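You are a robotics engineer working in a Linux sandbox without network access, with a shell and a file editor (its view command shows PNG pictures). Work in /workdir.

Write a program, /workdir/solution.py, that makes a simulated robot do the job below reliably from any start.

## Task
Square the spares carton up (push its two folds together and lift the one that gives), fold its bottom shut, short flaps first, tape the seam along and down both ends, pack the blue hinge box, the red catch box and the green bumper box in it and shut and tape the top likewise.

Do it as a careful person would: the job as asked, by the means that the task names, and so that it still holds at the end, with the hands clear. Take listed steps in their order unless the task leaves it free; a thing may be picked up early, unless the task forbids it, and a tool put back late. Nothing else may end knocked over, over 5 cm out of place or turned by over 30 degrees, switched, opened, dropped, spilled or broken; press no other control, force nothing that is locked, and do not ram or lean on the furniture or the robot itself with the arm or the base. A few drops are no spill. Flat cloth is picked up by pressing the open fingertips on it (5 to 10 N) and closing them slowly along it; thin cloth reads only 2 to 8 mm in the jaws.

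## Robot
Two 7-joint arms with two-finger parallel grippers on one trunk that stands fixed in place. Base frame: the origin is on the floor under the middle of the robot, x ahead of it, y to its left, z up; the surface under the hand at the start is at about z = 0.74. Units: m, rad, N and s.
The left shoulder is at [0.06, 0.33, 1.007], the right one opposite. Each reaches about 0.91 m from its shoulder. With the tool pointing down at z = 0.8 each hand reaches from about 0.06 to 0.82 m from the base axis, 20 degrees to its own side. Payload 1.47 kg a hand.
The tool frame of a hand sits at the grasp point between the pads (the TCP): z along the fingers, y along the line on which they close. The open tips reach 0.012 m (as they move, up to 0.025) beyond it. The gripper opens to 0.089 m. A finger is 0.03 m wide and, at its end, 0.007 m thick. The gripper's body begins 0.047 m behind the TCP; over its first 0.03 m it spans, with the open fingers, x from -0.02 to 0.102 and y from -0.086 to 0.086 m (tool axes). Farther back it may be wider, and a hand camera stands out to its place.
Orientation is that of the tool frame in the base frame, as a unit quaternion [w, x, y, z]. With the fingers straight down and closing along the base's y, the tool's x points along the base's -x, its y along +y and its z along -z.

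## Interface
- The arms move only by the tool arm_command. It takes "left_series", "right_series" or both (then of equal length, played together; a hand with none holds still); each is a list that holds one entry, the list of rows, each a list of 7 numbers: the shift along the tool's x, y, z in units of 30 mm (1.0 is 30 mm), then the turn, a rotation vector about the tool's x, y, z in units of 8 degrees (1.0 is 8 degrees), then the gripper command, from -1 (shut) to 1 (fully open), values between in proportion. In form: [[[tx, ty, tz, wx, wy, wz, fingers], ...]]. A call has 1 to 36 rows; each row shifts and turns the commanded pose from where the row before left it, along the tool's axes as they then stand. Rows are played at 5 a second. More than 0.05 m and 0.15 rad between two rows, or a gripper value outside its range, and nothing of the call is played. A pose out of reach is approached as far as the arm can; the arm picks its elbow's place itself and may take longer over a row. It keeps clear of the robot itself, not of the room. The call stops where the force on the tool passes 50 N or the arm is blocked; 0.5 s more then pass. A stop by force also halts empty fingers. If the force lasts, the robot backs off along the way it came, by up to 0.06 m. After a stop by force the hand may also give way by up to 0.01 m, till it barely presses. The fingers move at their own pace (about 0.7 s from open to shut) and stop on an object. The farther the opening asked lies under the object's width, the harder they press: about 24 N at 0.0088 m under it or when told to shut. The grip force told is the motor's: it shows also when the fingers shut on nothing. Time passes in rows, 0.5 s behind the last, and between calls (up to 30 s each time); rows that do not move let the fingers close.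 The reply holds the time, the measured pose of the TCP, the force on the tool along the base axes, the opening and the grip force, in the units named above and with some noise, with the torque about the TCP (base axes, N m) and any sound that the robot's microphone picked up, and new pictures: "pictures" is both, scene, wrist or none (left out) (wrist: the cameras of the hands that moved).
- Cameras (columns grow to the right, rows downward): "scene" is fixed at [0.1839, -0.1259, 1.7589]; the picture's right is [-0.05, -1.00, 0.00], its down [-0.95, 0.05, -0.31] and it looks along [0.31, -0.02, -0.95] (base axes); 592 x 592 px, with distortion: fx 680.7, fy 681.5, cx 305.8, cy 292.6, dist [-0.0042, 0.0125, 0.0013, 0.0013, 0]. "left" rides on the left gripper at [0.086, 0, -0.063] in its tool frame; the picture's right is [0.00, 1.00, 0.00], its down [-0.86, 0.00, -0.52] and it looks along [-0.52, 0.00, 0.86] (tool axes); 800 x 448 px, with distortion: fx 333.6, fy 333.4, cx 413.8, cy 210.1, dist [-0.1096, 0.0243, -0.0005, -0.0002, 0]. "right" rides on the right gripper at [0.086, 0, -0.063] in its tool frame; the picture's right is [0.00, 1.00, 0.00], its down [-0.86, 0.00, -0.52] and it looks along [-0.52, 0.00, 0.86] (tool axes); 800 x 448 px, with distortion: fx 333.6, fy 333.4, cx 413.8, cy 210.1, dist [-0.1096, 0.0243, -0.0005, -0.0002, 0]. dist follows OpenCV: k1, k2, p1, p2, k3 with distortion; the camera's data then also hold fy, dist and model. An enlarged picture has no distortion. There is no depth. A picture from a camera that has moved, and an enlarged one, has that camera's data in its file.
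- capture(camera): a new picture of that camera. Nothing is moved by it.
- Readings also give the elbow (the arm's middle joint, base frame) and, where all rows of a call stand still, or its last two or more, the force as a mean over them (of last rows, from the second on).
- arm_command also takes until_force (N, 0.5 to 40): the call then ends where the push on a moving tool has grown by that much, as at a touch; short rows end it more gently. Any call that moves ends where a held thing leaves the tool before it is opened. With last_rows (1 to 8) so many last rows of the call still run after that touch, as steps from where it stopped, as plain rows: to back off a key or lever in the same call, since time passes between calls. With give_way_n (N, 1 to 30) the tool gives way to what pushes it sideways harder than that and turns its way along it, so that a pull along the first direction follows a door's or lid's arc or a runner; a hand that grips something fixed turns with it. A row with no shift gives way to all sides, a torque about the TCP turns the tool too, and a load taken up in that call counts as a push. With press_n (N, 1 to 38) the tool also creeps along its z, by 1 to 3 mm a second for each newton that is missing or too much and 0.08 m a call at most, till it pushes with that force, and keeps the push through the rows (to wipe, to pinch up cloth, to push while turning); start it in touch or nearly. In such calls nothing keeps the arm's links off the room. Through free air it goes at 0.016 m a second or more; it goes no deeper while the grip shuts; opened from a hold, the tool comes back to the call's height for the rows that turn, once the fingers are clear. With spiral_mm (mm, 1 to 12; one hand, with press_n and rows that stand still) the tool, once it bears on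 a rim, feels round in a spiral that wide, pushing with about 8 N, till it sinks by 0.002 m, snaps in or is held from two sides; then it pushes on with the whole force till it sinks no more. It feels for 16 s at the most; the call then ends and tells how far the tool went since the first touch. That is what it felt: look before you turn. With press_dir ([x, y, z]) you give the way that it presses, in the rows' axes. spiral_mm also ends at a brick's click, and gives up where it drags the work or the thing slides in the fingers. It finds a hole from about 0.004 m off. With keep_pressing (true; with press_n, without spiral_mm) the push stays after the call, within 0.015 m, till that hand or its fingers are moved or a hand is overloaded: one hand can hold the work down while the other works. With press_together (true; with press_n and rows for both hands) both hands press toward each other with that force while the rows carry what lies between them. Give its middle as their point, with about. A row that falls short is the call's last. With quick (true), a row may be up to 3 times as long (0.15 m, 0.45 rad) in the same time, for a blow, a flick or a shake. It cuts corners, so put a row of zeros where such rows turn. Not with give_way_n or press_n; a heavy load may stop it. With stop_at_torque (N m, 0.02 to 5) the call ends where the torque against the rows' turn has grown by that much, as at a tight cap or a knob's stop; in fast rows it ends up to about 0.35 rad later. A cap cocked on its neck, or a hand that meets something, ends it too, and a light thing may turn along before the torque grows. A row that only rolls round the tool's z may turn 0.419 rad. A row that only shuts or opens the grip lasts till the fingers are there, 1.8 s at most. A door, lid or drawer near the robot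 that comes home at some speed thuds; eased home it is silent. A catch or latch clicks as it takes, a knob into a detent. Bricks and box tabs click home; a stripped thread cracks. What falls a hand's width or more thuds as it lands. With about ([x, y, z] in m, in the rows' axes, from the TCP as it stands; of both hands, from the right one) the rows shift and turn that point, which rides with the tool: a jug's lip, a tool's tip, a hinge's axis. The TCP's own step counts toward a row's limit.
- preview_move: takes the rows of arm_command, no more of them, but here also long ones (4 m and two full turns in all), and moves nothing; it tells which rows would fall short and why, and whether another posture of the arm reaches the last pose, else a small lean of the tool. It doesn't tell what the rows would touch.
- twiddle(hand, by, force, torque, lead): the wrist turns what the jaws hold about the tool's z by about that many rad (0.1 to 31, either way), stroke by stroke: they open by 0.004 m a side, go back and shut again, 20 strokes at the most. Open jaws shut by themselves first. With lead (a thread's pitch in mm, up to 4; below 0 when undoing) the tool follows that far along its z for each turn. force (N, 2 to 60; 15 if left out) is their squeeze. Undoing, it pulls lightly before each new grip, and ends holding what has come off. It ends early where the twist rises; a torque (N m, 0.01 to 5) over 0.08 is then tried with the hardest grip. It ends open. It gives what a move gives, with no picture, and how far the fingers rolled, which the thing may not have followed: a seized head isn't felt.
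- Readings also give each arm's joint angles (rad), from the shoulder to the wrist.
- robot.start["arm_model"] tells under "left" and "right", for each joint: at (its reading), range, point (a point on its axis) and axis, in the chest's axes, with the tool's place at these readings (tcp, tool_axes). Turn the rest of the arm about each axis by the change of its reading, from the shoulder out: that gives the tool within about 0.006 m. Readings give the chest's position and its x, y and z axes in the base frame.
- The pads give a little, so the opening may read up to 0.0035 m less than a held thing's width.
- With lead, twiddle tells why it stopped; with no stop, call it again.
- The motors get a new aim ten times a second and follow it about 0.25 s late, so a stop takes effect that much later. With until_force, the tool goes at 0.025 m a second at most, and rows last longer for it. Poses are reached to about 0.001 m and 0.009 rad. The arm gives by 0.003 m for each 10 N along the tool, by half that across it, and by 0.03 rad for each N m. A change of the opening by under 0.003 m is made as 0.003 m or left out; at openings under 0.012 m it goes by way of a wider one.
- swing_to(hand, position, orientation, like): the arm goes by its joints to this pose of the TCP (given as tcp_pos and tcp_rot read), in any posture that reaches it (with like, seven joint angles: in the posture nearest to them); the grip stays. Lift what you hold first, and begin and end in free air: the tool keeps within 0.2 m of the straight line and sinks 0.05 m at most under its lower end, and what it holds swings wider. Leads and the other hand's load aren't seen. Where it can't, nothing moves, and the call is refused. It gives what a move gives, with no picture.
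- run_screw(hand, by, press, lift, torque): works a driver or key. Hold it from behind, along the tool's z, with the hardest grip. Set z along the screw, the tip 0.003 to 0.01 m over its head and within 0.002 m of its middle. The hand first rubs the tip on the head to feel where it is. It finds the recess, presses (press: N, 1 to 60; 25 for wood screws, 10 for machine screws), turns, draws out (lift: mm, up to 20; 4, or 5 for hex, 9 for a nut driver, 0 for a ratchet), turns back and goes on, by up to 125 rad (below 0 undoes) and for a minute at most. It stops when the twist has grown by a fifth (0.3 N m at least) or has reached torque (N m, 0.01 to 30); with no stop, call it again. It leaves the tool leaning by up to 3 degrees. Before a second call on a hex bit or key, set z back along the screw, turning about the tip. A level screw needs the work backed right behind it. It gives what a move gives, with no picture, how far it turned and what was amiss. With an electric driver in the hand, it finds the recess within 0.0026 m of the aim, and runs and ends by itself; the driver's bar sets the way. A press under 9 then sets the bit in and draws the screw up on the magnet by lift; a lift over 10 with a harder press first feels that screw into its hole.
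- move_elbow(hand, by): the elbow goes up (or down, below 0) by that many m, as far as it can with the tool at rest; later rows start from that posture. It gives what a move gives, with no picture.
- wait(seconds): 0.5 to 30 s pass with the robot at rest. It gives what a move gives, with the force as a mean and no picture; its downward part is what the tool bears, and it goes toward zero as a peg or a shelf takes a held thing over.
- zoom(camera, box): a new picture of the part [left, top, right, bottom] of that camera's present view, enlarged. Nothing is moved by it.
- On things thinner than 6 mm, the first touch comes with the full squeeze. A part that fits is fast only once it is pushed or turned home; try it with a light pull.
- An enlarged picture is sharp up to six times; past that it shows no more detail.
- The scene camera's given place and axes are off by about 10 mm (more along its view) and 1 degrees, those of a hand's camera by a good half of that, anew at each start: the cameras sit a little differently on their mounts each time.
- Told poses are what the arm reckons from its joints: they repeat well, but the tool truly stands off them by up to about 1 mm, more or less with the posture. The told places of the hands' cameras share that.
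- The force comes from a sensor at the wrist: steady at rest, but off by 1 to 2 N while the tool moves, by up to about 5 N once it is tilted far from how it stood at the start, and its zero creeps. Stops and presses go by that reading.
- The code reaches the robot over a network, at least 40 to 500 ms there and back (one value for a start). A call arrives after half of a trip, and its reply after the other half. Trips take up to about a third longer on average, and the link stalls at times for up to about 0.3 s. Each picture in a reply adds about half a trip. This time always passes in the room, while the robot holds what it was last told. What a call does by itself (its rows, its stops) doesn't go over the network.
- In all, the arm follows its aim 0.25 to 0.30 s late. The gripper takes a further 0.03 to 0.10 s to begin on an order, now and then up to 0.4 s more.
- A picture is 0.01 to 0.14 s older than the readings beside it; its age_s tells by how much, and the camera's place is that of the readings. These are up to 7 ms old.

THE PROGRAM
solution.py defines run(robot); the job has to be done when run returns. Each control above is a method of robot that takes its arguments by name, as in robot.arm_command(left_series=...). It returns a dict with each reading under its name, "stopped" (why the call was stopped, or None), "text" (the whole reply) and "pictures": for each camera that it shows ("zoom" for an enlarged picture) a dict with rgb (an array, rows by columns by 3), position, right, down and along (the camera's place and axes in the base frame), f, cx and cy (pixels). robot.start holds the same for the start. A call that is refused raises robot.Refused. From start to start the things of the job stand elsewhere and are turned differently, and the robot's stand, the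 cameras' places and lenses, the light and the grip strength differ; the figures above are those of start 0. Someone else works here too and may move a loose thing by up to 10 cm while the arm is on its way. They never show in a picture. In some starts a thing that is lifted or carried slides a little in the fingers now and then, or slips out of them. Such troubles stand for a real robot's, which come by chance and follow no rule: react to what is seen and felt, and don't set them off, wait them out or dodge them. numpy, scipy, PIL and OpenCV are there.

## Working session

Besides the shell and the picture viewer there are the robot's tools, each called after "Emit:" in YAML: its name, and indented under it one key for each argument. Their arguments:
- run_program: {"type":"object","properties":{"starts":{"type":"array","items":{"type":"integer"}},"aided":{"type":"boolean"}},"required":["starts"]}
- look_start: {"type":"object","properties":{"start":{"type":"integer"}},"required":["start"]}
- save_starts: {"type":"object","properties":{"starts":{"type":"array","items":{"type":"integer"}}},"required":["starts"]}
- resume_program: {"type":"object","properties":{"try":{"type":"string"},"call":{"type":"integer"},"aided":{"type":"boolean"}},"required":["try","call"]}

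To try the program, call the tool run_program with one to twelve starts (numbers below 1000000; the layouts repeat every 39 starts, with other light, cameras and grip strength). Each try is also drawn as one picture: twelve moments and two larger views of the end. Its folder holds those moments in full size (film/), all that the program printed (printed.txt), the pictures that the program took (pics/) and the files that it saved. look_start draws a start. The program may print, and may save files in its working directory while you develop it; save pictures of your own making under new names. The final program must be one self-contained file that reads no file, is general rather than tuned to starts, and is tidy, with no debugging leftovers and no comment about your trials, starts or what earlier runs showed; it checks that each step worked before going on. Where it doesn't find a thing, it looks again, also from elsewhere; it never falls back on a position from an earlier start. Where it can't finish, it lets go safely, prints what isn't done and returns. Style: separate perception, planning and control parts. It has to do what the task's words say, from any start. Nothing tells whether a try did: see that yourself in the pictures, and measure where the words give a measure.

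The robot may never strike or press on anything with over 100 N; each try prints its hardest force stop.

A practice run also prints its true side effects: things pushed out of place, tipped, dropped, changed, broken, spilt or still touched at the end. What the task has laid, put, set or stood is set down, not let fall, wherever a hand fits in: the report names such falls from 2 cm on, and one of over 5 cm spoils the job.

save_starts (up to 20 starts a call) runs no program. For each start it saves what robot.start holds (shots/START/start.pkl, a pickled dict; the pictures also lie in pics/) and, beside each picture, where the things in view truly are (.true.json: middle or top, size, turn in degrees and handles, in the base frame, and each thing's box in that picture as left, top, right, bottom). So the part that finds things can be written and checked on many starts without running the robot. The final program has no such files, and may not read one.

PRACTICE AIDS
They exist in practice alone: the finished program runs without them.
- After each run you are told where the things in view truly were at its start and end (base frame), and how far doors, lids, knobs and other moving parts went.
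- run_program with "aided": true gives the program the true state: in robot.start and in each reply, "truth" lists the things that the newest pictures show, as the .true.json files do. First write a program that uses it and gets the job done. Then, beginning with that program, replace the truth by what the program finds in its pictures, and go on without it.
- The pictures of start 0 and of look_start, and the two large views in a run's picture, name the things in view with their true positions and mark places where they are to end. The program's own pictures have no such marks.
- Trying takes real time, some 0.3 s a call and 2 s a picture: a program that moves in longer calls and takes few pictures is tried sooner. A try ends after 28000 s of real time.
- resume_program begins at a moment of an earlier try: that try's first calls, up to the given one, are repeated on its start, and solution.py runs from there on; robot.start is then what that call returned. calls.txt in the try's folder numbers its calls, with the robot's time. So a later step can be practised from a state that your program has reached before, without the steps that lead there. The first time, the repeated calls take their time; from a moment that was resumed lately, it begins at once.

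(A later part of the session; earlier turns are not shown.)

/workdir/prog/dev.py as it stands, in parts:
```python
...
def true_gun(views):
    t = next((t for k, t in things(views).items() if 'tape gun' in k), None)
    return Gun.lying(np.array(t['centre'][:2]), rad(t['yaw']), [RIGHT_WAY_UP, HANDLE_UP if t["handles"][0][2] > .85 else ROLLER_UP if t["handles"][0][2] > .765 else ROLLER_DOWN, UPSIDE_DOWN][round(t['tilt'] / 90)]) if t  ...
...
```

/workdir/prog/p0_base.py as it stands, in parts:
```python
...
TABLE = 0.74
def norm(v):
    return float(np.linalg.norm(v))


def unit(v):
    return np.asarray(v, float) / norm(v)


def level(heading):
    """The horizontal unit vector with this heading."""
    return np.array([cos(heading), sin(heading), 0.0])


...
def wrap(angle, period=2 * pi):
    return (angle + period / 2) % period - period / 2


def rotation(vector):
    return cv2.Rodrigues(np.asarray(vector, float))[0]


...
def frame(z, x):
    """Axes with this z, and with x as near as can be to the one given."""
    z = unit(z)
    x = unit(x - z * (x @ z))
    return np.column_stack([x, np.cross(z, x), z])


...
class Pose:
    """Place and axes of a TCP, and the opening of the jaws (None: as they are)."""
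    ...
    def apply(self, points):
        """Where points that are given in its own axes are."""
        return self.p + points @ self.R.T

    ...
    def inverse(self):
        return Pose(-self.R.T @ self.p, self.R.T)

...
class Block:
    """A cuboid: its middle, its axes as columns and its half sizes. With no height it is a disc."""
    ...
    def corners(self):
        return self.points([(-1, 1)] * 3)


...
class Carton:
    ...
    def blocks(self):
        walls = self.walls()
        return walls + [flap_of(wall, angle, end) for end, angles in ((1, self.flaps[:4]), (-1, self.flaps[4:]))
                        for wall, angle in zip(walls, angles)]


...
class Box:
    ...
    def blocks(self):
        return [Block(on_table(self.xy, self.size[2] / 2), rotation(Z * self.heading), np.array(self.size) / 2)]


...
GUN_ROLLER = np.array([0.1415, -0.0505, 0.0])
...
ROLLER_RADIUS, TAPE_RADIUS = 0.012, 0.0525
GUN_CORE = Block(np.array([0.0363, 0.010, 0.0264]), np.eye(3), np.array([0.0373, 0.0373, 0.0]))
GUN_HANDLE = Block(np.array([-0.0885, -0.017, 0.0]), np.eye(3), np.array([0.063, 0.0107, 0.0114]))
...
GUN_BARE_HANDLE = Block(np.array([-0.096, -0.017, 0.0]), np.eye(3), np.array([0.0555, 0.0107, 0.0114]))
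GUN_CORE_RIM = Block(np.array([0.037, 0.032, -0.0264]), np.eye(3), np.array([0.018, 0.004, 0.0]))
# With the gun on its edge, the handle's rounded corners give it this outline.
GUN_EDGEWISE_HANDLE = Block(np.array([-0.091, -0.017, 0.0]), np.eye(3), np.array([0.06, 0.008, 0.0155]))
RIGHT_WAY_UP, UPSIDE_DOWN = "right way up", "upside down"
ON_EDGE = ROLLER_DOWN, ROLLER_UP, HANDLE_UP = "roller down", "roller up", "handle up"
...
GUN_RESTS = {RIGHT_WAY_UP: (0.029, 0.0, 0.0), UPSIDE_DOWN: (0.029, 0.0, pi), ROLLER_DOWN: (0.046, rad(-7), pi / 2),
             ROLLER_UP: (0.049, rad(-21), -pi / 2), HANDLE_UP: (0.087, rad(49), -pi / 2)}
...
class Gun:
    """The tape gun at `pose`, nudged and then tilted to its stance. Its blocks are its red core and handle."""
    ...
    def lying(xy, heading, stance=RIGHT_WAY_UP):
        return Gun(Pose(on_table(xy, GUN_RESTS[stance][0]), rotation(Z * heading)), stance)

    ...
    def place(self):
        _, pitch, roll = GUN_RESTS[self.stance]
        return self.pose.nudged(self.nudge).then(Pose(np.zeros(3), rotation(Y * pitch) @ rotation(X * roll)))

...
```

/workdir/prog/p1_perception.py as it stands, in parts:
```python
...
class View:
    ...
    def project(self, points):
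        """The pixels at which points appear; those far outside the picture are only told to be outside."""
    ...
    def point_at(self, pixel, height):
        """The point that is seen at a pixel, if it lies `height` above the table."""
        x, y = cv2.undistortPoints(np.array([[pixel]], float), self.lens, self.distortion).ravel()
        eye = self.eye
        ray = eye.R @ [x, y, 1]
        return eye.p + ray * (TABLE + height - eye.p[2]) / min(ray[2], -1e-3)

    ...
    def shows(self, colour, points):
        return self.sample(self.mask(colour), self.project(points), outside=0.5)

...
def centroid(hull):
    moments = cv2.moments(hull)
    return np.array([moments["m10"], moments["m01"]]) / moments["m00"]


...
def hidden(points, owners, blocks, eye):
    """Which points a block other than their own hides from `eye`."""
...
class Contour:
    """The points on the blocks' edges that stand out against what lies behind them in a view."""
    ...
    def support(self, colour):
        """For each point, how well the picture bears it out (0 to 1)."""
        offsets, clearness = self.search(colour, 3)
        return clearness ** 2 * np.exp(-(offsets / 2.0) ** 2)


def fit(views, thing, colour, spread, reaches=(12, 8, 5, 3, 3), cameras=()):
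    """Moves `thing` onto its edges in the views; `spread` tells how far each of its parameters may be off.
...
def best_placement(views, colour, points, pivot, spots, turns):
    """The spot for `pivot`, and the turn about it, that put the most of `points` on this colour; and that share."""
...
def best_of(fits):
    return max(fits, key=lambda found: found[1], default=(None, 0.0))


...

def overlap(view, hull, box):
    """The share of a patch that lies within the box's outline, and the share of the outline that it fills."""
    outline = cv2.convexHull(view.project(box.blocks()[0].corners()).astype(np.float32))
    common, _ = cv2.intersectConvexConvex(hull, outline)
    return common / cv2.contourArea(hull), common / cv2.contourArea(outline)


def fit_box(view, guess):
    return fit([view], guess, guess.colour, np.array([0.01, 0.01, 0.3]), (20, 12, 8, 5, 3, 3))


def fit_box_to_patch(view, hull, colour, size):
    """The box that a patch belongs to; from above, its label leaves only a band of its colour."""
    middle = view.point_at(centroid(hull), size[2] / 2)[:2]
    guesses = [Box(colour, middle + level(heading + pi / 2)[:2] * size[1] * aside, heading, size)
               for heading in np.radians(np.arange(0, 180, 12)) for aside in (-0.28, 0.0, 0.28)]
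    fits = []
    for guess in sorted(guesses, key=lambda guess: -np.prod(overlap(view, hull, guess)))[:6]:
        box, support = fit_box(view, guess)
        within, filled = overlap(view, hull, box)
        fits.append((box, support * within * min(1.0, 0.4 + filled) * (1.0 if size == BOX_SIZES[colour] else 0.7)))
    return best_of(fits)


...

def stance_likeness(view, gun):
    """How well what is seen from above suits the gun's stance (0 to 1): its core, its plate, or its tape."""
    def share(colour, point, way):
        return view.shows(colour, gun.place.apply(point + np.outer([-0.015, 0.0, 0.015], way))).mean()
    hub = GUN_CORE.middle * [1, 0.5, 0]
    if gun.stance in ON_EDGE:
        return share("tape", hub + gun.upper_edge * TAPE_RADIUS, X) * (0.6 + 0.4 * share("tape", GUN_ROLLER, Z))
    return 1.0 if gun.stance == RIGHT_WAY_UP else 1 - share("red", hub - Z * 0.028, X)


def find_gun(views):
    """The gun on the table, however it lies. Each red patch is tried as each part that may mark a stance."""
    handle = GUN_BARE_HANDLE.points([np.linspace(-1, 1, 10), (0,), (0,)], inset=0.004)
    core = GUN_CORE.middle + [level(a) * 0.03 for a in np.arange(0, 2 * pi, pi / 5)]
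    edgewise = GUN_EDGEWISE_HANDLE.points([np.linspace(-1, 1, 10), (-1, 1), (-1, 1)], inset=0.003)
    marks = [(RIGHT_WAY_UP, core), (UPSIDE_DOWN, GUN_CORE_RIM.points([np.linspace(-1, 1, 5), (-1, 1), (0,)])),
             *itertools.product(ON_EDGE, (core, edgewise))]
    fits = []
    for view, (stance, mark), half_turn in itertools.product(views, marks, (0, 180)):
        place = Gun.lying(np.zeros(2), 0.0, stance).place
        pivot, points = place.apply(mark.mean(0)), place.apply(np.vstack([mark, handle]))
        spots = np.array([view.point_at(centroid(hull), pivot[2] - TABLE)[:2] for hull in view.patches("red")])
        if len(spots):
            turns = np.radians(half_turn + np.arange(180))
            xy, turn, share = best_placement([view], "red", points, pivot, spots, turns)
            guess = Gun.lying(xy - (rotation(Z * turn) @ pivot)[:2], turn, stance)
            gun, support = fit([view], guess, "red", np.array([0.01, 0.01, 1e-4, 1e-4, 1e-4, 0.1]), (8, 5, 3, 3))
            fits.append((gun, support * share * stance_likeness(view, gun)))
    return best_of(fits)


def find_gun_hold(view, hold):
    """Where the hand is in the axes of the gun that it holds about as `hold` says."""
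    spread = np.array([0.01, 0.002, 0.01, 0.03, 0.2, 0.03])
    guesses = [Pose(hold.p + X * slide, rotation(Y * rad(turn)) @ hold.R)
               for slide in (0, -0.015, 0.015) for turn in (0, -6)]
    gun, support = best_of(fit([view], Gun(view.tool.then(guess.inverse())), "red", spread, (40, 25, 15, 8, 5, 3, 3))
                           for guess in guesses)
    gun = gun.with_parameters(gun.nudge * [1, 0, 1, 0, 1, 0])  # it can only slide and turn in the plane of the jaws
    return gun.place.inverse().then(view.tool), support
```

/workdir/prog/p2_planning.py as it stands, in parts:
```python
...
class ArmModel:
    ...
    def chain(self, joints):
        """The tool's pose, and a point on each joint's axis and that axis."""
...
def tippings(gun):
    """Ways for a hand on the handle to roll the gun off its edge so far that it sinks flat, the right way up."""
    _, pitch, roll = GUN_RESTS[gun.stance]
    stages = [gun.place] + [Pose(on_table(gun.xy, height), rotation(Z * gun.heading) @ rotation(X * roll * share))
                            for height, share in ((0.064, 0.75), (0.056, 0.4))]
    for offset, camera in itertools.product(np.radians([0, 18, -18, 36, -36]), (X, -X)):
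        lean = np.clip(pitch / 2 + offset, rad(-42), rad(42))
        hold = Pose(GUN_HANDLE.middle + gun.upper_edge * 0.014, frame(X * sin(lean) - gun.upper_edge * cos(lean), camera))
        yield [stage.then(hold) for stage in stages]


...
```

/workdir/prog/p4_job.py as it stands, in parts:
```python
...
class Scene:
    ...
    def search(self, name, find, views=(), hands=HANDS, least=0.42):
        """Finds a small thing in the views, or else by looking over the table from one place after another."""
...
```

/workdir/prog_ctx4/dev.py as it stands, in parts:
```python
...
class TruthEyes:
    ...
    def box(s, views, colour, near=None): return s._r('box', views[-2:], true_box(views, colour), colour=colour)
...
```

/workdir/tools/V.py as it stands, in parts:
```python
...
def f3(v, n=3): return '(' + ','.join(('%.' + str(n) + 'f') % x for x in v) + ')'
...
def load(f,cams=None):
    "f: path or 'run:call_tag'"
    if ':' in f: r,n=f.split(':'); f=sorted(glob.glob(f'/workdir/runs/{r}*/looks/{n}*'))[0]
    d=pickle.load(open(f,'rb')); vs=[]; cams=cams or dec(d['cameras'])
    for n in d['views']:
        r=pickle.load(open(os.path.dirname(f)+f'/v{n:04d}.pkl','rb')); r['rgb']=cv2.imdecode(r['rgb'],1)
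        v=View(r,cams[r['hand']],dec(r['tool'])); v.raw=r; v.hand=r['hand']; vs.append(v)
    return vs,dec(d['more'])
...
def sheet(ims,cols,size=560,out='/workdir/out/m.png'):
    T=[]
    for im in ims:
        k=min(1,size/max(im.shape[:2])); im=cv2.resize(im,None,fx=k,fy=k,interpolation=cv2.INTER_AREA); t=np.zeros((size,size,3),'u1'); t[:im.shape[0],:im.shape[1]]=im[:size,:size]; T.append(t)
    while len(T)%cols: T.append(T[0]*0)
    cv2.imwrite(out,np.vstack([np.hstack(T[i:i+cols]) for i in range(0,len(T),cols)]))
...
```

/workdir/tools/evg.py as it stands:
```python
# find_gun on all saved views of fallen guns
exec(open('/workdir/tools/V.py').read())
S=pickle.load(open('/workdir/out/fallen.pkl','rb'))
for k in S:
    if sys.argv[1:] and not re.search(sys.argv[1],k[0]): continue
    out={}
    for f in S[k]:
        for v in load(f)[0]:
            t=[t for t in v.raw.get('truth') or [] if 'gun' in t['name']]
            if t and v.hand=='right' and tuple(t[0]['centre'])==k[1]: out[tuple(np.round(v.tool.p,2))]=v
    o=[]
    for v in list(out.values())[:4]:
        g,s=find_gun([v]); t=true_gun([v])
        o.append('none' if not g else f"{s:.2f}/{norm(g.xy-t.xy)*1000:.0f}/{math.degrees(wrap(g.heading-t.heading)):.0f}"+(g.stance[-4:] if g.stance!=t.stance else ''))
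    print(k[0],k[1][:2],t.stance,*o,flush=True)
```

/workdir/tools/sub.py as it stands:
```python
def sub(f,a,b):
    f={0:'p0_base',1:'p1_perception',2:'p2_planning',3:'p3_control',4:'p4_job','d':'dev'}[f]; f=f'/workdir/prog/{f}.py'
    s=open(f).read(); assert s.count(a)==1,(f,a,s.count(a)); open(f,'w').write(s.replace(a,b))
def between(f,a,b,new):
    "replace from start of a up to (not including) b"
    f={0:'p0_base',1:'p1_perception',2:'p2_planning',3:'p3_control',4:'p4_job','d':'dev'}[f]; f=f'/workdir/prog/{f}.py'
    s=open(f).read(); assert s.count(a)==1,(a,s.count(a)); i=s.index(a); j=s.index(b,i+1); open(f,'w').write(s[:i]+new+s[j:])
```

```bash
cd /workdir && cat prog/p4_job.py | tail -n +421
```

```text
        outward = unit(held["right"].p - held["left"].p)
        arms.move({hand: arms.aim[hand].moved(SIDE[hand] * outward * 0.035) for hand in HANDS}, speed=0.05)
        self.scene.see_carton(goal)

    # ---- shutting and taping

    def seal(self, stance):
        """Folds the upper end shut and tapes it."""
        if self.gun_home:
            self.return_gun()
        self.bring_carton(stance)
        if min(self.carton.flaps[[0, 2]]) > rad(55) and self.scene.see_tape():
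            return
        for _ in range(3):
            if min(self.carton.flaps[[1, 3]]) < rad(82) and max(self.carton.flaps[[0, 2]]) < rad(20):
                self.fold_short_flaps()
        free = self.fold_long_flaps()
        self.pick_gun()
        self.tape(free)
        self.return_gun()
        if not self.scene.see_tape():
            raise Failure("the tape does not run along the seam and down both ends")

    def fold_short_flaps(self):
        """Bends them far into the carton and holds them there, so that they spring back only to level."""
        arms, carton = self.arms, self.carton
        poses_at = partial(on_short_flaps, carton)
        first = min(carton.flaps[[1, 3]]) - rad(25)
        self.go_over(poses_at(first))
        arms.approach(poses_at(first))
        arms.move(sweep(poses_at, first, rad(149)), speed=0.05)
        arms.wait(15)
        arms.move(sweep(poses_at, rad(149), rad(65)), speed=0.08)
        self.scene.see_flaps(np.degrees(carton.flaps[:4]) * [1, 0, 1, 0] + [0, 85, 0, 85])

    def fold_long_flaps(self):
        """Folds them down, and leaves the left hand holding its one. Returns what the hands felt when free."""
        arms, carton = self.arms, self.carton
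        poses_at = partial(on_long_flaps, carton)
        first = min(carton.flaps[[0, 2]]) - rad(22)
        behind = {hand: pose.backed(0.06) for hand, pose in poses_at(first).items()}
        self.go_over(behind)
        arms.move(behind)
        arms.approach(poses_at(first))
        free = arms.forces()
        if arms.touch(sweep(poses_at, first, max(first, rad(60))), force=13.0):
            arms.move(together([poses_at(first), behind]), speed=0.05)
            raise Failure("the long flaps jammed")
        arms.move(sweep(poses_at, max(first, rad(60)), rad(93)), speed=0.04)
        arms.push({"right": [(-Z, 12.0)]}, most=0.02, free=free)
        nearer = sweep(partial(poses_at, radius=0.026), rad(25), rad(90))  # leaves the seam free for the gun
        arms.move({"left": sweep(poses_at, rad(90), rad(35))["left"] + nearer["left"]}, speed=0.06)
        arms.push({"left": [(-Z, 16.0)]}, most=0.03, free=free)
        arms.move({"right": sweep(poses_at, rad(90), rad(40))["right"]}, speed=0.08)
        self.hold_flap(free)
        self.scene.see_flaps([90, 90, 55, 90], hands=("right",))
        if self.carton.flaps[0] < rad(75):
            raise Failure("the left hand does not hold its flap down")
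        return free

    def hold_flap(self, free):
        self.arms.push({"left": [(-Z, 20.0), (self.carton.across, 0.0)]}, most=0.03, free=free)

    def pick_gun(self):
        arms = self.arms
        for _ in range(4):
            gun = self.scene.gun
            if gun.stance != RIGHT_WAY_UP or gun.xy[1] > FOR_TAPING.xy[1]:
                raise Failure("the tape gun does not lie ready for the right hand")
            if not self.scene.see_gun("right", above_gun(gun)):
                continue
            gun = self.scene.gun
            pose = gun.place.then(GUN_HOLD).opened(GUN_GAP)
            arms.move({"right": pose.moved(Z * 0.05)})
            if not arms.touch({"right": [pose, pose]}, force=5.0) and arms.grip("right", GUN_HANDLE_WIDTH):
                hold = self.scene.see_gun_hold()
                if hold and hold.is_near(GUN_HOLD, 0.008, rad(6)):
                    self.gun_home = self.gun_home or gun
                    arms.move({"right": arms.aim["right"].moved(Z * 0.10)}, speed=0.08)
                    return
            arms.release("right", GUN_GAP)
            arms.move({"right": pose.moved(Z * 0.10)})
        raise Failure("the tape gun could not be gripped")

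    def return_gun(self):
        """Lays the gun where it came from, and makes sure that it lies there."""
        arms, scene, home = self.arms, self.scene, self.gun_home
        if "right" in arms.loads:
            if arms.aim["right"].p[2] > home.place.p[2] + 0.13:
                arms.travel({"right": carrying_pose(self.carton)})
            pose = home.place.then(scene.see_gun_hold() or GUN_HOLD)
            arms.travel({"right": pose.moved(Z * 0.10)})
            arms.move({"right": pose.moved(Z * 0.02)}, speed=0.08)
            arms.set_down("right", pose, GUN_GAP)
            arms.move({"right": arms.aim["right"].moved(Z * 0.08)})
            scene.gun = home
        else:
            scene.see_carton()
            scene.gun = scene.search("tape gun", find_gun, least=0.25)
        for _ in range(16):
            hand, pose = gun_overview(scene.gun)
            if not scene.gun.is_at(home, 0.1, pi):
                self.step_aside(OTHER[hand])
            if scene.see_gun(hand, pose):
                if scene.gun.is_at(home, 0.03, rad(15)):
                    self.gun_home = None
                    return
                self.lead_gun_home()
        raise Failure("the tape gun could not be put back")

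    def lead_gun_home(self):
        """Takes one step toward that with a gun that has fallen; where its handle cannot be had, by its roll."""
        models, scene, gun = self.arms.models, self.scene, self.scene.gun
        hands, goal = (HANDS, LANE[0]) if gun.xy[1] > BEYOND_CARTON else (("right",), FOR_FLIPPING.xy)
        if hands != HANDS and self.carton.xy[1] < FOR_TURNING.xy[1] - 0.05:  # the hand needs room beside the gun
            scene.see_carton()
            self.carry(replace(FOR_TURNING, stance=self.carton.stance, flaps=self.carton.flaps), np.radians([15, 15]))
            return
        obstacles = [body_of(self.carton)]
        way = next(((hand, path) for path in rescue_paths(gun, self.gun_home) for hand in hands
                    if hand_clearance(path[0], obstacles) > 0 and models[hand].follows(path)), None)
        if not (way and self.lead_gun(*way)):
            self.pull(*pull_path(roll_of(gun), goal, obstacles, scene.edges, models))

    def lead_gun(self, hand, path):
        """Grips the gun's handle at the start of the path, and lets go at its end. Tells whether it got hold of it."""
        arms, gun = self.arms, self.scene.gun
        widths = [GUN_HANDLE_WIDTH, GUN_HANDLE_DEPTH][::-1 if gun.stance in ON_EDGE else 1]
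        start = path[0].opened(widths[0] + GUN_GAP - GUN_HANDLE_WIDTH)
        self.step_aside(OTHER[hand])
        self.go_over({hand: start})
        arms.move({hand: start.moved(Z * 0.12)})
        arms.touch({hand: [start, start]}, force=5.0)
        held = arms.aim[hand].is_near(start, 0.01, 0.1) and any(arms.grip(hand, width) for width in widths)
        if held:
            arms.attempt({hand: path}, speed=0.08, spin=0.5)
            self.scene.gun = Gun.lying(gun.xy + (arms.aim[hand].p - start.p)[:2], gun.heading, gun.stance)
        arms.release(hand, start.gap)
        arms.attempt({hand: arms.aim[hand].backed(0.07)}, speed=0.08)
        return held

    def tape(self, free):
        """Tapes the seam with the gun in the right hand, then takes both hands off the carton."""
        arms = self.arms
        arms.travel({"right": carrying_pose(self.carton)})
        hold = self.checked_hold(GUN_HOLD)
        self.hold_flap(free)
        try:
            self.lay_tape(hold)
        finally:
            arms.rise(("right",), carrying_pose(self.carton).p[2], speed=0.06)
            arms.travel({"right": carrying_pose(self.carton)})
            arms.move({"left": arms.aim["left"].moved(Z * 0.04)}, speed=0.05)

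    def checked_hold(self, last):
        """How the gun lies in the fingers now."""
        hold = self.scene.see_gun_hold(last)
        if not hold or not hold.is_near(GUN_HOLD, 0.025, rad(12)):
            raise Failure("the tape gun has slipped in the fingers")
        return hold

    def lay_tape(self, hold):
        """Rolls up the far end, along the seam and down the near end, and cuts the tape there."""
        arms, carton = self.arms, self.carton
        end = LENGTH / 2 + CARD + ROLLER_RADIUS

        def go(*stations, speed):
            """Takes the roller through stations: along the seam, up from it, and the gun's tilt in degrees."""
            arms.move({"right": [taping_pose(carton, hold, along, up, rad(tilt)) for along, up, tilt in stations]},
                      speed=speed, spin=0.4)

        def press(way, force, give, free=None):
            """Presses the roller on the carton, and tells how far it had to go."""
            before = arms.aim["right"].p
            arms.push({"right": [(way, force)]}, most=0.035, free=free, give=give)
            return (arms.aim["right"].p - before) @ way

        go((-end - 0.015, 0.07, 20), speed=0.15)
        hold = self.checked_hold(hold)
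        go((-end - 0.015, 0.0, 8), (-end - 0.012, -0.03, 2), (-end - 0.005, -0.044, 0), speed=0.08)
        wall = -end - 0.005 + press(carton.along, 5.8, 0.0015)
        felt = (arms.pose("right").then(hold.inverse()).apply(GUN_ROLLER) - carton.top) @ carton.along
        go((wall, -0.005, 6), speed=0.03)
        carton = replace(carton, xy=carton.xy + carton.along[:2] * np.clip(felt + end - 0.003, -0.008, 0.008))
        go((-end - 0.006, 0.0, 8), (-end - 0.006, 0.065, 20), (-0.089, 0.065, 20), speed=0.08)
        hold, free = self.checked_hold(hold), arms.forces()
        go((-0.089, 0.014, 20), speed=0.04)  # the roller brings the right-hand flap down
        top = 0.014 - press(-Z, 10.0, 0.0006, free)
        go((-0.05, top, 27), (0.0, top, 38), speed=0.035)
        top -= press(-Z, 7.5, 0.0007, free)  # the gun gives more as it tilts
        go((0.05, top, 50), speed=0.035)
        top -= press(-Z, 6.2, 0.0009, free)
        go((0.094, top - 0.001, 58), speed=0.035)
        go((0.105, 0.018, 58), speed=0.05)
        hold = self.checked_hold(hold)
        go((end + 0.01, 0.012, 58), (end + 0.012, -0.008, 58), speed=0.05)
        wall = end + 0.012 - press(-carton.along, 6.0, 0.0009)
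        go((wall, -0.043, 58), speed=0.03)
        go((end + 0.01, -0.042, 58), (end + 0.02, -0.04, 30), speed=0.05)  # tilted so, the blade meets the wall
        press(-carton.along, 4.0, 0.0009)
        go((end + 0.045, -0.02, 30), (end + 0.045, 0.07, 20), speed=0.08)

    # ---- packing

    def pack(self):
        for _ in range(15):
            if not self.scene.boxes:
                return
            self.bring_carton(UPRIGHT)
            if max(self.carton.flaps[[0, 2]]) > rad(-30):
                self.splay_long_flaps()
                continue
            fallen = list(filter(self.scene.has_fallen_in, self.scene.boxes))
            if fallen:
                self.unpack_box(fallen[0])
                continue
            # A box that lies on its side goes last, into the middle, where the short flaps pass over it.
            colour = min(self.scene.boxes, key=lambda colour: self.scene.boxes[colour].size[2] > 0.039)
            self.park_boxes(lambda box: box.colour == colour and self.is_unhandy(box))
            self.step_aside("right")
            if self.free_slots[0] == MIDDLE_SLOT:
                self.spread_boxes()
            self.pack_box(colour)
        raise Failure(f"these boxes are not in the carton: {', '.join(self.scene.boxes)}")

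    def splay_long_flaps(self):
        """Bends them outward, to make room for the hand."""
        arms, carton = self.arms, self.carton
        poses_at = partial(inside_long_flaps, carton)
        first = max(carton.flaps[[0, 2]]) + rad(20)
        self.go_over(poses_at(first))
        arms.approach(poses_at(first))
        arms.move(sweep(poses_at, first, rad(-92)), speed=0.05)
        arms.wait(5)
        arms.move(sweep(poses_at, rad(-92), rad(-20)), speed=0.08)
        self.scene.see_flaps([-48, 0, -48, 0])

    def unpack_box(self, colour):
        """Takes a box that has fallen into the carton out again, to set it in properly; if that fails, it stays."""
        scene = self.scene
        for _ in range(3):
            self.hover("left", above_opening(self.carton))
            grasp = unpacking_grasp(self.carton, scene.see_fallen_box(colour))
            if grasp and self.park_box(colour, grasp) and not scene.has_fallen_in(colour):
                return
        along = (scene.boxes.pop(colour).xy - self.carton.xy) @ self.carton.along[:2]
        self.free_slots.remove(min(self.free_slots, key=lambda slot: abs(slot[0] - along)))

    def spread_boxes(self):
        """Pushes the first two boxes to the carton's ends."""
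        arms, pose = self.arms, spreading_pose(self.carton)
        self.go_over({"left": pose})
        arms.move({"left": pose.moved(Z * 0.11)}, speed=0.06)
        arms.approach({"left": pose}, force=4.0)
        arms.move({"left": [pose.opened(gap) for gap in (0.03, 0.045, 0.058, 0.068, 0.068)]})
        arms.release("left", 0.055)
        arms.move({"left": arms.aim["left"].moved(Z * 0.2)})

    def pack_box(self, colour):
        arms, scene = self.arms, self.scene
        grasp = packing_grasp(scene.boxes[colour], scene.obstacles(colour), arms.models)
        if not grasp:
            raise Failure(f"the {colour} box lies where it cannot be taken")
        if not self.pick_box(colour, grasp):
            return
        box = scene.boxes[colour]
        above, pose = packing_path(self.carton, grasp, box, self.free_slots[0])
        self.go_over({"left": above})
        arms.move({"left": above})
        if not arms.touch({"left": pose.moved(Z * 0.01)}, force=5.0):
            arms.touch({"left": pose.moved(-Z * 0.012)}, force=2.5, speed=0.015)
        if arms.aim["left"].p[2] > pose.p[2] + 0.02:
            arms.move({"left": above}, speed=0.06)
            raise Failure(f"the {colour} box did not go down to the carton's floor")
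        arms.release("left", box.size[1] + 0.006)
        arms.move({"left": [arms.aim["left"].backed(0.03), above]}, speed=0.06)
        flaps = self.carton.flaps
        views = scene.see_carton(views=scene.glance("left"))
        scene.carton = replace(self.carton, flaps=flaps)  # their angles do not show well from straight above
        if not shows_inside(views, self.carton, colour):
            raise Failure(f"the {colour} box is not seen in the carton")
        del scene.boxes[colour], self.free_slots[0]


def run(robot):
    job = Job(robot)
    steps = job.steps()
    for i, (name, step) in enumerate(steps):
        try:
            job.persist(step)
        except Failure as failure:
            print(f"Stopped while {name}: {failure}. Not done: {', '.join(name for name, _ in steps[i:])}.")
            return
    print("The carton is packed, and taped at the bottom and the top.")
```

```bash
cd /workdir && time python3 tools/evg.py; cat tools/V.py
```

```text
062_start29 (0.496, -0.307) upside down 0.65/5/0 0.13/571/-133y up
063_start29 (0.637, -0.476) roller down 0.83/3/1 0.74/1/-0 0.49/4/0
064_start29 (0.615, -0.341) upside down 0.54/8/1 0.81/3/0 0.64/4/0
064_start29 (0.574, -0.479) upside down 0.40/2/2 0.84/2/1 0.70/4/-0
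064_start29 (0.75, -0.272) upside down 0.58/9/1 0.70/7/0 0.63/6/1
064_start29 (0.579, -0.485) upside down 0.26/12/-5down 0.83/2/1 0.69/4/-1
087_start120 (0.765, 0.097) roller up 0.27/22/0e up 0.61/1/-1
092_start202 (0.473, -0.336) upside down 0.59/3/1 0.57/8/1 0.59/6/0
092_start202 (0.575, -0.479) upside down 0.30/59/180 0.86/1/1 0.77/5/0
093_start200 (0.696, -0.291) upside down 0.90/2/-0 0.80/7/1
093_start200 (0.571, -0.482) upside down 0.20/63/175 0.87/3/1 0.67/3/-0
094_start207 (0.562, -0.492) roller up 0.61/3/0 0.16/797/-151y up 0.91/3/-0 0.33/11/-3down
094_start207 (0.541, -0.641) roller up 0.89/3/-0 0.62/2/-0 0.71/3/-0 0.72/2/-0
094_start207 (0.546, -0.653) roller up 0.84/3/-0 0.59/1/-0 0.70/2/-1
094_start207 (0.546, -0.654) roller up 0.77/4/-0 0.57/3/-0 0.72/3/-0 0.83/4/-0
094_start207 (0.549, -0.684) roller down 0.40/2/1r up 0.25/22/0r up
094_start207 (0.544, -0.711) roller down 0.08/53/-102y up
095_start206 (0.573, -0.542) roller up 0.29/1/0 0.56/7/-2
095_start206 (0.799, -0.503) roller up 0.41/27/-0 0.78/6/-0 0.51/7/-1
095_start206 (0.793, -0.514) roller up 0.67/7/-3down 0.67/1/0
095_start206 (0.643, -0.524) roller up 0.44/8/-0 0.73/6/0 0.73/7/-1
095_start206 (0.612, -0.564) handle up 0.15/7/0 0.32/27/-50r up 0.18/80/134y up 0.26/23/-40r up
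# offline perception test helpers
exec(open('/workdir/tools/P.py').read())
import time,sys,os
def f3(v, n=3): return '(' + ','.join(('%.' + str(n) + 'f') % x for x in v) + ')'
_d=open('/workdir/prog/dev.py').read()
exec(_d[_d.index('def show('):_d.index('class Spy')]+_d[_d.index('def things('):_d.index('SPY = None')]+_d[_d.index('def enc('):_d.index('def keep(')]+_d[_d.index('def diff('):_d.index('def watched(')])
from scipy.optimize import least_squares
log=print
def load(f,cams=None):
    "f: path or 'run:call_tag'"
    if ':' in f: r,n=f.split(':'); f=sorted(glob.glob(f'/workdir/runs/{r}*/looks/{n}*'))[0]
    d=pickle.load(open(f,'rb')); vs=[]; cams=cams or dec(d['cameras'])
    for n in d['views']:
        r=pickle.load(open(os.path.dirname(f)+f'/v{n:04d}.pkl','rb')); r['rgb']=cv2.imdecode(r['rgb'],1)
        v=View(r,cams[r['hand']],dec(r['tool'])); v.raw=r; v.hand=r['hand']; vs.append(v)
    return vs,dec(d['more'])
def draw(v,thing,colour,scale=2,pad=25):
    im=cv2.resize(v.raw['rgb'][...,::-1].copy(),None,fx=scale,fy=scale,interpolation=cv2.INTER_CUBIC)
    im=(255*(im/255.)**.7).astype('u1')
    c=Contour(v,thing.blocks()); s=c.support(colour)
    for p,k in zip(c.pixels,s): cv2.circle(im,tuple(((p+.5)*scale*16-8).astype(int)),16,(0,int(255*k),int(255*(1-k))),-1,cv2.LINE_AA,4)
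    if len(c.pixels)==0: return im
    lo=np.maximum(c.pixels.min(0)-pad,0).astype(int)*scale; hi=(c.pixels.max(0)+pad).astype(int)*scale
    return im[lo[1]:hi[1],lo[0]:hi[0]]
def sheet(ims,cols,size=560,out='/workdir/out/m.png'):
    T=[]
    for im in ims:
        k=min(1,size/max(im.shape[:2])); im=cv2.resize(im,None,fx=k,fy=k,interpolation=cv2.INTER_AREA); t=np.zeros((size,size,3),'u1'); t[:im.shape[0],:im.shape[1]]=im[:size,:size]; T.append(t)
    while len(T)%cols: T.append(T[0]*0)
    cv2.imwrite(out,np.vstack([np.hstack(T[i:i+cols]) for i in range(0,len(T),cols)]))
def err(c,t): 
    d=np.c_[t.along,t.across][:2].T@(c.xy-t.xy)*1000
    return f"d{f3(d,1)} h{math.degrees(wrap(c.heading-t.heading)):.1f} a{math.degrees(c.corner-t.corner):.1f}/{math.degrees(t.corner):.0f} fl{f3(np.degrees(c.flaps-t.flaps)[:4],0)}"
real	1m31.607s
user	1m31.340s
sys	0m0.584s
```

```bash
cd /workdir && cat > tools/gw.py <<'EOF'
# gw.py regex idx : views of fallen gun with true model and likeness points drawn
exec(open('/workdir/tools/V.py').read())
S=pickle.load(open('/workdir/out/fallen.pkl','rb'))
ims=[]
for k in S:
    if not re.search(sys.argv[1],k[0]+str(k[1])): continue
    out={}
    for f in S[k]:
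        for v in load(f)[0]:
            t=[t for t in v.raw.get('truth') or [] if 'gun' in t['name']]
            if t and v.hand=='right' and tuple(t[0]['centre'])==k[1]: out[tuple(np.round(v.tool.p,2))]=v
    for v in list(out.values())[:4]:
        t=true_gun([v]); tt=[t for t in v.raw['truth'] if 'gun' in t['name']][0]
        print(k[0],t.stance,{q:tt[q] for q in('centre','yaw','tilt','handles')},f3(v.tool.p))
        sc=3
        im=cv2.resize(v.raw['rgb'][...,::-1].copy(),None,fx=sc,fy=sc,interpolation=cv2.INTER_CUBIC); im=(255*(im/255.)**.7).astype('u1')
        c=Contour(v,t.blocks()); s=c.support('red')
        for p,kk in zip(c.pixels,s): cv2.circle(im,tuple(((p+.5)*sc).astype(int)),1,(0,int(255*kk),int(255*(1-kk))),-1)
        hub = GUN_CORE.middle * [1, 0.5, 0]
        for q in list(hub + t.upper_edge * TAPE_RADIUS+np.outer([-.015,0,.015],X))+list(GUN_ROLLER+np.outer([-.015,0,.015],Z)):
            cv2.circle(im,tuple(((v.project(t.place.apply(q))+.5)*sc).astype(int)),3,(255,0,0),-1)
        p=np.clip(v.project(t.place.p).astype(int),0,[800,448])*sc
        im=cv2.copyMakeBorder(im,600,600,600,600,0)[p[1]+600-420:p[1]+600+420,p[0]+600-420:p[0]+600+420]
        ims.append(im)
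sheet(ims,min(3,len(ims)),560)
EOF
python3 tools/gw.py '095_start206\(0.612|087_'
```

```text
087_start120 roller up {'centre': [0.765, 0.097, 0.789], 'yaw': -154.0, 'tilt': 90, 'handles': [[0.849, 0.137, 0.772]]} (0.578,-0.330,1.122)
087_start120 roller up {'centre': [0.765, 0.097, 0.789], 'yaw': -154.0, 'tilt': 90, 'handles': [[0.849, 0.137, 0.772]]} (0.699,-0.330,1.122)
095_start206 handle up {'centre': [0.612, -0.564, 0.827], 'yaw': -165.0, 'tilt': 90, 'handles': [[0.659, -0.551, 0.908]]} (0.597,-0.518,1.000)
095_start206 handle up {'centre': [0.612, -0.564, 0.827], 'yaw': -165.0, 'tilt': 90, 'handles': [[0.659, -0.551, 0.908]]} (0.577,-0.330,1.123)
095_start206 handle up {'centre': [0.612, -0.564, 0.827], 'yaw': -165.0, 'tilt': 90, 'handles': [[0.659, -0.551, 0.908]]} (0.700,-0.331,1.121)
095_start206 handle up {'centre': [0.612, -0.564, 0.827], 'yaw': -165.0, 'tilt': 90, 'handles': [[0.659, -0.551, 0.908]]} (0.418,-0.330,1.121)
```

View /workdir/out/m.png

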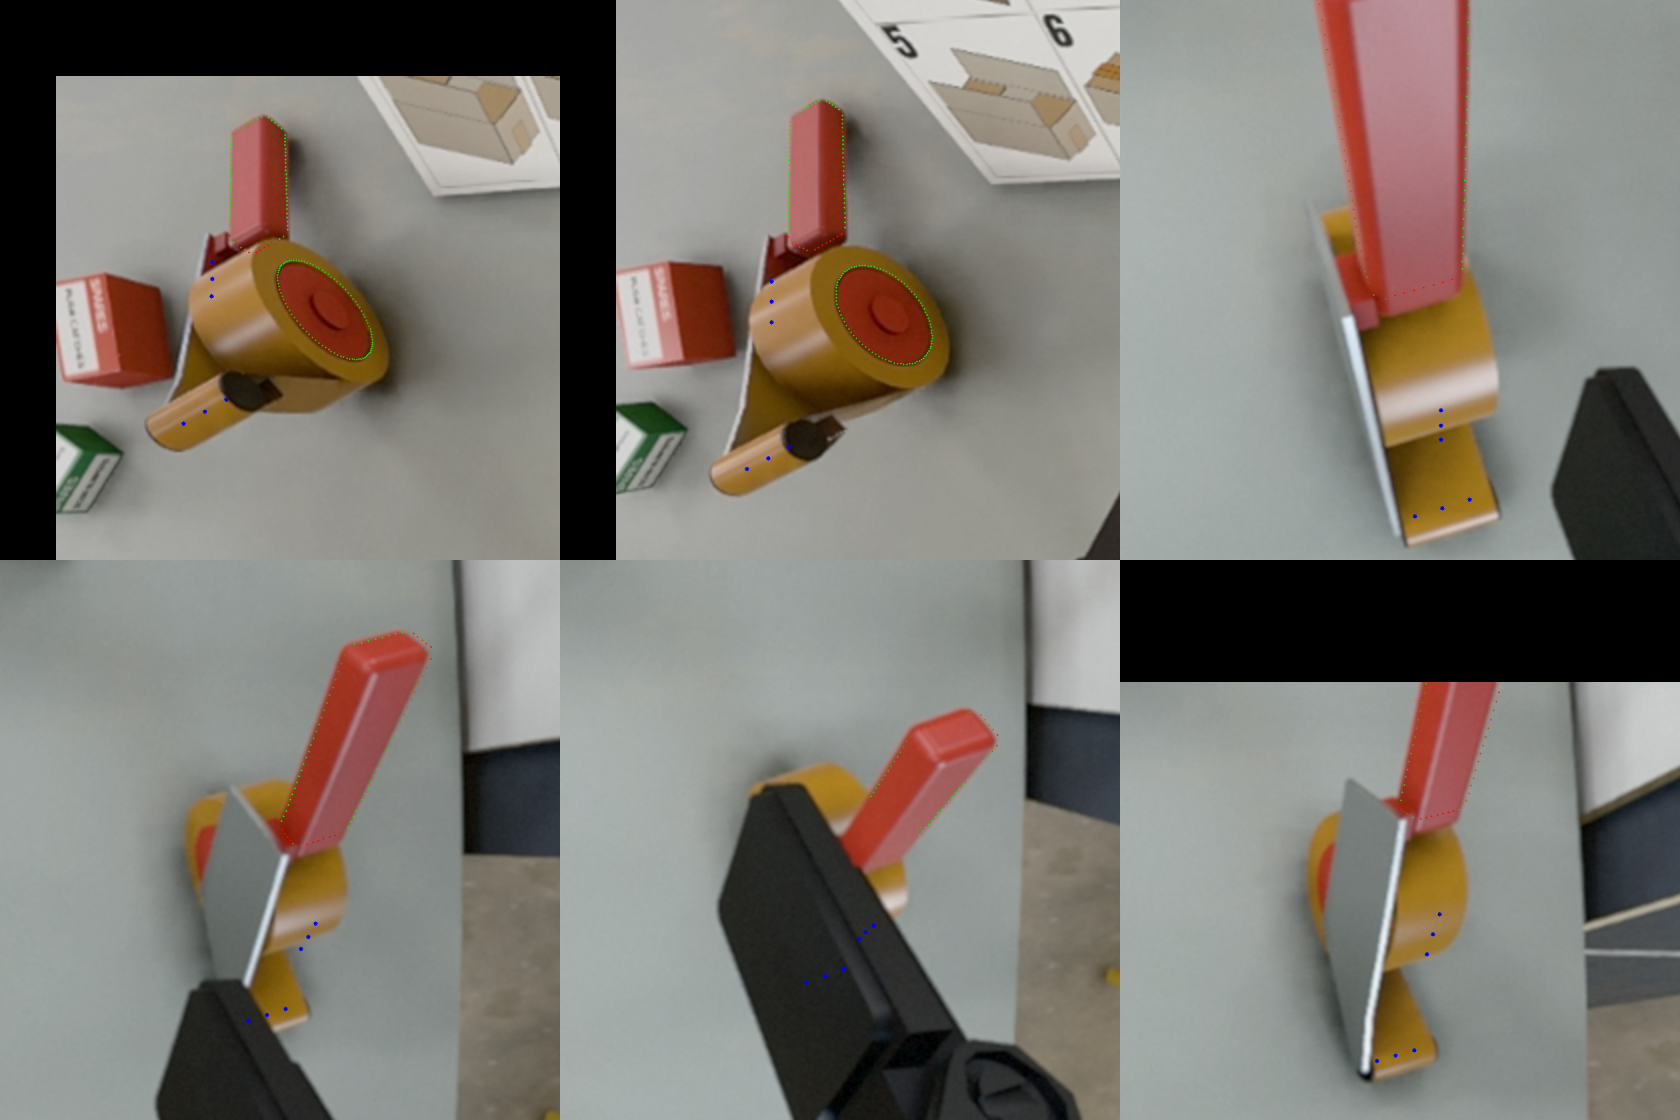

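```bash
cd /workdir && cat > /tmp/e1.py <<'EOF'
exec(open('/workdir/tools/sub.py').read())
sub(0,'''# With the gun on its edge, the handle''','''GUN_PLATE = Block(np.array([0.055, -0.02, -0.028]), np.eye(3), np.array([0.098, 0.042, 0.002]))
# With the gun on its edge, the handle''')
between(1,'def stance_likeness(','def find_gun(views)','''def stance_likeness(view, gun):
    """How well the picture suits the gun's stance (0 to 1): on edge it shows its tape, upside down not its core."""
    place, hub = gun.place, GUN_CORE.middle * [1, 1, 0]
    if gun.stance not in ON_EDGE:
        covered = place.apply(hub + np.outer([-0.015, 0.0, 0.015], X) - [0, 0.005, 0.028])
        return 1.0 if gun.stance == RIGHT_WAY_UP else 1 - view.shows("red", covered).mean()
    eye = place.inverse().apply(view.eye.p)
    ways = [way for way in map(level, np.arange(0, 2 * pi, pi / 12)) if way @ unit(eye - hub) > 0.35]
    points = np.array([middle + way * radius + Z * z for middle, radius in ((hub, TAPE_RADIUS), (GUN_ROLLER, 0.0))
                       for way in ways + [gun.upper_edge] for z in (-0.015, 0.0, 0.015)])
    shown = ~hidden(points, -1, [GUN_PLATE, GUN_EDGEWISE_HANDLE], eye)
    return min(1.0, view.shows("tape", place.apply(points[shown])).sum() / max(0.75 * shown.sum(), 8))


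''')
sub(1,'''            gun, support = fit([view], guess, "red", np.array([0.01, 0.01, 1e-4, 1e-4, 1e-4, 0.1]), (8, 5, 3, 3))
''','''            spread = np.array([0.01, 0.01, 1e-4, 1e-4, 0.02 if stance in ON_EDGE else 1e-4, 0.1])
            gun, support = fit([view], guess, "red", spread, (8, 5, 3, 3))
''')
sub(2,'''        hold = Pose(GUN_HANDLE.middle + gun.upper_edge * 0.014, frame(X * sin(lean) - gun.upper_edge * cos(lean), camera))
''','''        axes = frame(X * sin(lean) - gun.upper_edge * cos(lean), camera)
        hold = Pose(GUN_HANDLE.middle + gun.upper_edge * 0.014, axes)
''')
EOF
python3 /tmp/e1.py; cat > tools/evh.py <<'EOF'
# candidates of find_gun for views of one fallen gun
exec(open('/workdir/tools/V.py').read())
import inspect
src=open('/workdir/prog/p1_perception.py').read()
s=src[src.index('def find_gun(views)'):src.index('def find_gun_hold')].replace('fits.append((gun, support * share * stance_likeness(view, gun)))','fits.append((gun, support * share * stance_likeness(view, gun), support, share, stance_likeness(view, gun)))').replace('return best_of(fits)','return fits')
exec(s)
S=pickle.load(open('/workdir/out/fallen.pkl','rb'))
for k in S:
    if not re.search(sys.argv[1],k[0]+str(k[1])): continue
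    out={}
    for f in S[k]:
        for v in load(f)[0]:
            t=[t for t in v.raw.get('truth') or [] if 'gun' in t['name']]
            if t and v.hand=='right' and tuple(t[0]['centre'])==k[1]: out[tuple(np.round(v.tool.p,2))]=v
    for v in list(out.values())[:4]:
        t=true_gun([v]); print(k[0],t.stance,f3(v.tool.p))
        fs=sorted(find_gun([v]),key=lambda f:-f[1])
        tr=fit([v],t,'red',np.array([0.01,0.01,1e-4,1e-4,.02,.1]),(8,5,3,3))
        for g,s,a,b,c in fs[:3]+[f for f in fs[3:] if f[0].stance==t.stance][:1]+[(tr[0],0,tr[1],0,stance_likeness(v,tr[0]))]:
            print(f"   {g.stance:13s} {s:.2f} = {a:.2f} {b:.2f} {c:.2f}  err {norm(g.xy-t.xy)*1000:.0f} {math.degrees(wrap(g.heading-t.heading)):.0f} pitch {math.degrees(g.nudge[4]):.1f}")
EOF
python3 tools/evh.py '095_start206\(0.612|087_'
```

```text
087_start120 roller up (0.578,-0.330,1.122)
   roller up     0.92 = 0.92 1.00 1.00  err 1 -0 pitch -0.2
   handle up     0.26 = 0.70 0.65 0.56  err 22 0 pitch 0.0
   right way up  0.24 = 0.33 0.73 1.00  err 99 -78 pitch 0.0
   roller up     0.08 = 0.32 0.81 0.32  err 54 -27 pitch -0.1
   roller up     0.00 = 0.93 0.00 1.00  err 1 -1 pitch -0.1
087_start120 roller up (0.699,-0.330,1.122)
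   roller up     0.92 = 0.92 1.00 1.00  err 1 -0 pitch -0.2
   handle up     0.34 = 0.76 0.80 0.57  err 22 1 pitch 0.2
   handle up     0.27 = 0.42 1.00 0.64  err 97 -114 pitch 0.2
   roller up     0.16 = 0.44 0.95 0.39  err 18 -2 pitch 0.0
   roller up     0.00 = 0.92 0.00 1.00  err 1 -1 pitch -0.1
095_start206 handle up (0.597,-0.518,1.000)
   handle up     0.42 = 0.65 0.68 0.95  err 7 1 pitch 0.1
   right way up  0.07 = 0.14 0.47 1.00  err 110 -20 pitch 0.0
   roller up     0.06 = 0.18 0.66 0.50  err 32 1 pitch -0.0
   handle up     0.00 = 0.10 0.55 0.00  err 45 122 pitch -0.1
   handle up     0.00 = 0.71 0.00 1.00  err 1 1 pitch 0.2
095_start206 handle up (0.577,-0.330,1.123)
   roller up     0.28 = 0.40 1.00 0.71  err 27 -50 pitch -0.0
   upside down   0.22 = 0.31 0.70 1.00  err 19 -41 pitch -0.0
   handle up     0.13 = 0.25 0.85 0.58  err 13 -15 pitch 0.1
   handle up     0.02 = 0.09 0.60 0.31  err 96 -20 pitch -0.0
   handle up     0.00 = 0.81 0.00 0.75  err 0 1 pitch -0.1
095_start206 handle up (0.700,-0.331,1.121)
   roller up     0.25 = 0.39 0.98 0.67  err 22 -80 pitch 0.1
   right way up  0.18 = 0.26 0.68 1.00  err 80 134 pitch -0.0
   right way up  0.15 = 0.22 0.68 1.00  err 103 171 pitch -0.0
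   handle up     0.13 = 0.30 0.72 0.60  err 12 -15 pitch -0.0
   handle up     0.00 = 0.81 0.00 0.67  err 2 -0 pitch -0.3
095_start206 handle up (0.418,-0.330,1.121)
   roller up     0.23 = 0.39 1.00 0.60  err 23 -40 pitch -0.0
   roller down   0.19 = 0.31 0.93 0.67  err 209 138 pitch 0.0
   roller up     0.13 = 0.22 0.88 0.67  err 196 152 pitch 0.0
   handle up     0.03 = 0.23 0.64 0.22  err 43 -16 pitch 0.0
   handle up     0.00 = 0.78 0.00 1.00  err 2 1 pitch -0.0
```

```bash
cd /workdir && cp -r prog prog_ctx13a && cat > /tmp/e2.py <<'EOF'
exec(open('/workdir/tools/sub.py').read())
between(1,'def overlap(','def fit_box(','''def overlap(view, hull, block):
    """The share of a patch that lies within the block's outline, and the share of the outline that it fills."""
    outline = cv2.convexHull(view.project(block.corners()).astype(np.float32))
    common, _ = cv2.intersectConvexConvex(hull, outline)
    return common / cv2.contourArea(hull), common / max(cv2.contourArea(outline), 1.0)


''')
sub(1,'-np.prod(overlap(view, hull, guess))','-np.prod(overlap(view, hull, *guess.blocks()))')
sub(1,'within, filled = overlap(view, hull, box)','within, filled = overlap(view, hull, *box.blocks())')
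between(1,'def find_gun(views)','def find_gun_hold(','''def guns_by_core(view):
    """Guesses that take a red patch for what shows of the gun's core; each with its points that should be red."""
    handle = GUN_BARE_HANDLE.points([np.linspace(-1, 1, 10), (0,), (0,)], inset=0.004)
    core = GUN_CORE.middle + [level(a) * 0.03 for a in np.arange(0, 2 * pi, pi / 5)]
    rim = GUN_CORE_RIM.points([np.linspace(-1, 1, 5), (-1, 1), (0,)])
    for stance in GUN_RESTS if view.patches("red") else ():
        place, mark = Gun.lying(np.zeros(2), 0.0, stance).place, rim if stance == UPSIDE_DOWN else core
        pivot, red = place.apply(mark.mean(0)), np.vstack([mark, handle])
        spots = np.array([view.point_at(centroid(hull), pivot[2] - TABLE)[:2] for hull in view.patches("red")])
        for turns in np.radians(np.arange(360)).reshape(2, -1):
            xy, turn, _ = best_placement([view], "red", place.apply(red), pivot, spots, turns)
            yield Gun.lying(xy - (rotation(Z * turn) @ pivot)[:2], turn, stance), red


def guns_by_handle(view):
    """Guesses that take a red patch for the handle of a gun on its edge; each with its points that should be red."""
    red = GUN_EDGEWISE_HANDLE.points([np.linspace(-1, 1, 10), (0,), (-1, 1)], inset=0.005)
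    patches = view.patches("red")
    for stance in ON_EDGE if patches else ():
        for turns in np.radians(np.arange(0, 360, 6)).reshape(4, -1):
            trials = []
            for hull, turn in itertools.product(patches, turns):
                handle = Gun.lying(np.zeros(2), turn, stance).blocks()[1]
                middle = view.point_at(centroid(hull), handle.middle[2] - TABLE)
                trials.append((Gun.lying((middle - handle.middle)[:2], turn, stance),
                               np.prod(overlap(view, hull, replace(handle, middle=middle)))))
            yield best_of(trials)[0], red


def find_gun(views):
    """The gun on the table, however it lies."""
    fits = []
    for view in views:
        for guess, red in itertools.chain(guns_by_core(view), guns_by_handle(view)):
            reaches = (14, 8, 5, 3, 3) if guess.stance in ON_EDGE else (8, 5, 3, 3)
            gun, support = fit([view], guess, "red", np.array([0.01, 0.01, 1e-4, 1e-4, 1e-4, 0.1]), reaches)
            fits.append((gun, support * view.shows("red", gun.place.apply(red)).mean() * stance_likeness(view, gun)))
    return best_of(fits)


''')
EOF
python3 /tmp/e2.py; time python3 tools/evg.py
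```

```text
062_start29 (0.496, -0.307) upside down 0.61/5/0 0.12/571/-133y up
063_start29 (0.637, -0.476) roller down 0.83/3/0 0.76/5/0 0.69/4/1
064_start29 (0.615, -0.341) upside down 0.51/8/1 0.81/3/0 0.64/4/0
064_start29 (0.574, -0.479) upside down 0.39/2/2 0.84/2/1 0.69/4/-0
064_start29 (0.75, -0.272) upside down 0.52/9/1 0.63/7/0 0.61/6/1
064_start29 (0.579, -0.485) upside down 0.38/12/-5down 0.83/2/1 0.67/4/-1
087_start120 (0.765, 0.097) roller up 0.93/1/-1 0.92/1/-1
092_start202 (0.473, -0.336) upside down 0.57/3/1 0.54/8/1 0.59/6/0
092_start202 (0.575, -0.479) upside down 0.30/59/180 0.86/1/1 0.77/5/0
093_start200 (0.696, -0.291) upside down 0.90/2/-0 0.80/7/1
093_start200 (0.571, -0.482) upside down 0.20/63/175 0.87/3/1 0.67/3/-0
094_start207 (0.562, -0.492) roller up 0.62/3/0 0.14/797/-151y up 0.91/3/-0 0.37/2/0down
094_start207 (0.541, -0.641) roller up 0.89/3/-0 0.79/2/-0 0.70/3/-0 0.85/2/-0
094_start207 (0.546, -0.653) roller up 0.84/3/-0 0.83/1/-0 0.85/2/-1
094_start207 (0.546, -0.654) roller up 0.71/4/-0 0.82/3/-0 0.86/3/-0 0.83/4/-0
094_start207 (0.549, -0.684) roller down 0.33/8/1r up 0.13/9/-0r up
094_start207 (0.544, -0.711) roller down 0.07/27/-172e up
095_start206 (0.573, -0.542) roller up 0.72/1/-0 0.56/7/-2
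095_start206 (0.799, -0.503) roller up 0.81/5/-1 0.84/6/-0 0.69/8/1
095_start206 (0.793, -0.514) roller up 0.71/8/-4down 0.66/9/-4down
095_start206 (0.643, -0.524) roller up 0.69/8/0 0.84/6/1 0.73/7/-1
095_start206 (0.612, -0.564) handle up 0.50/6/0 0.59/1/1 0.24/22/-81r up 0.20/209/141down
real	1m21.447s
user	1m21.096s
sys	0m0.616s
```

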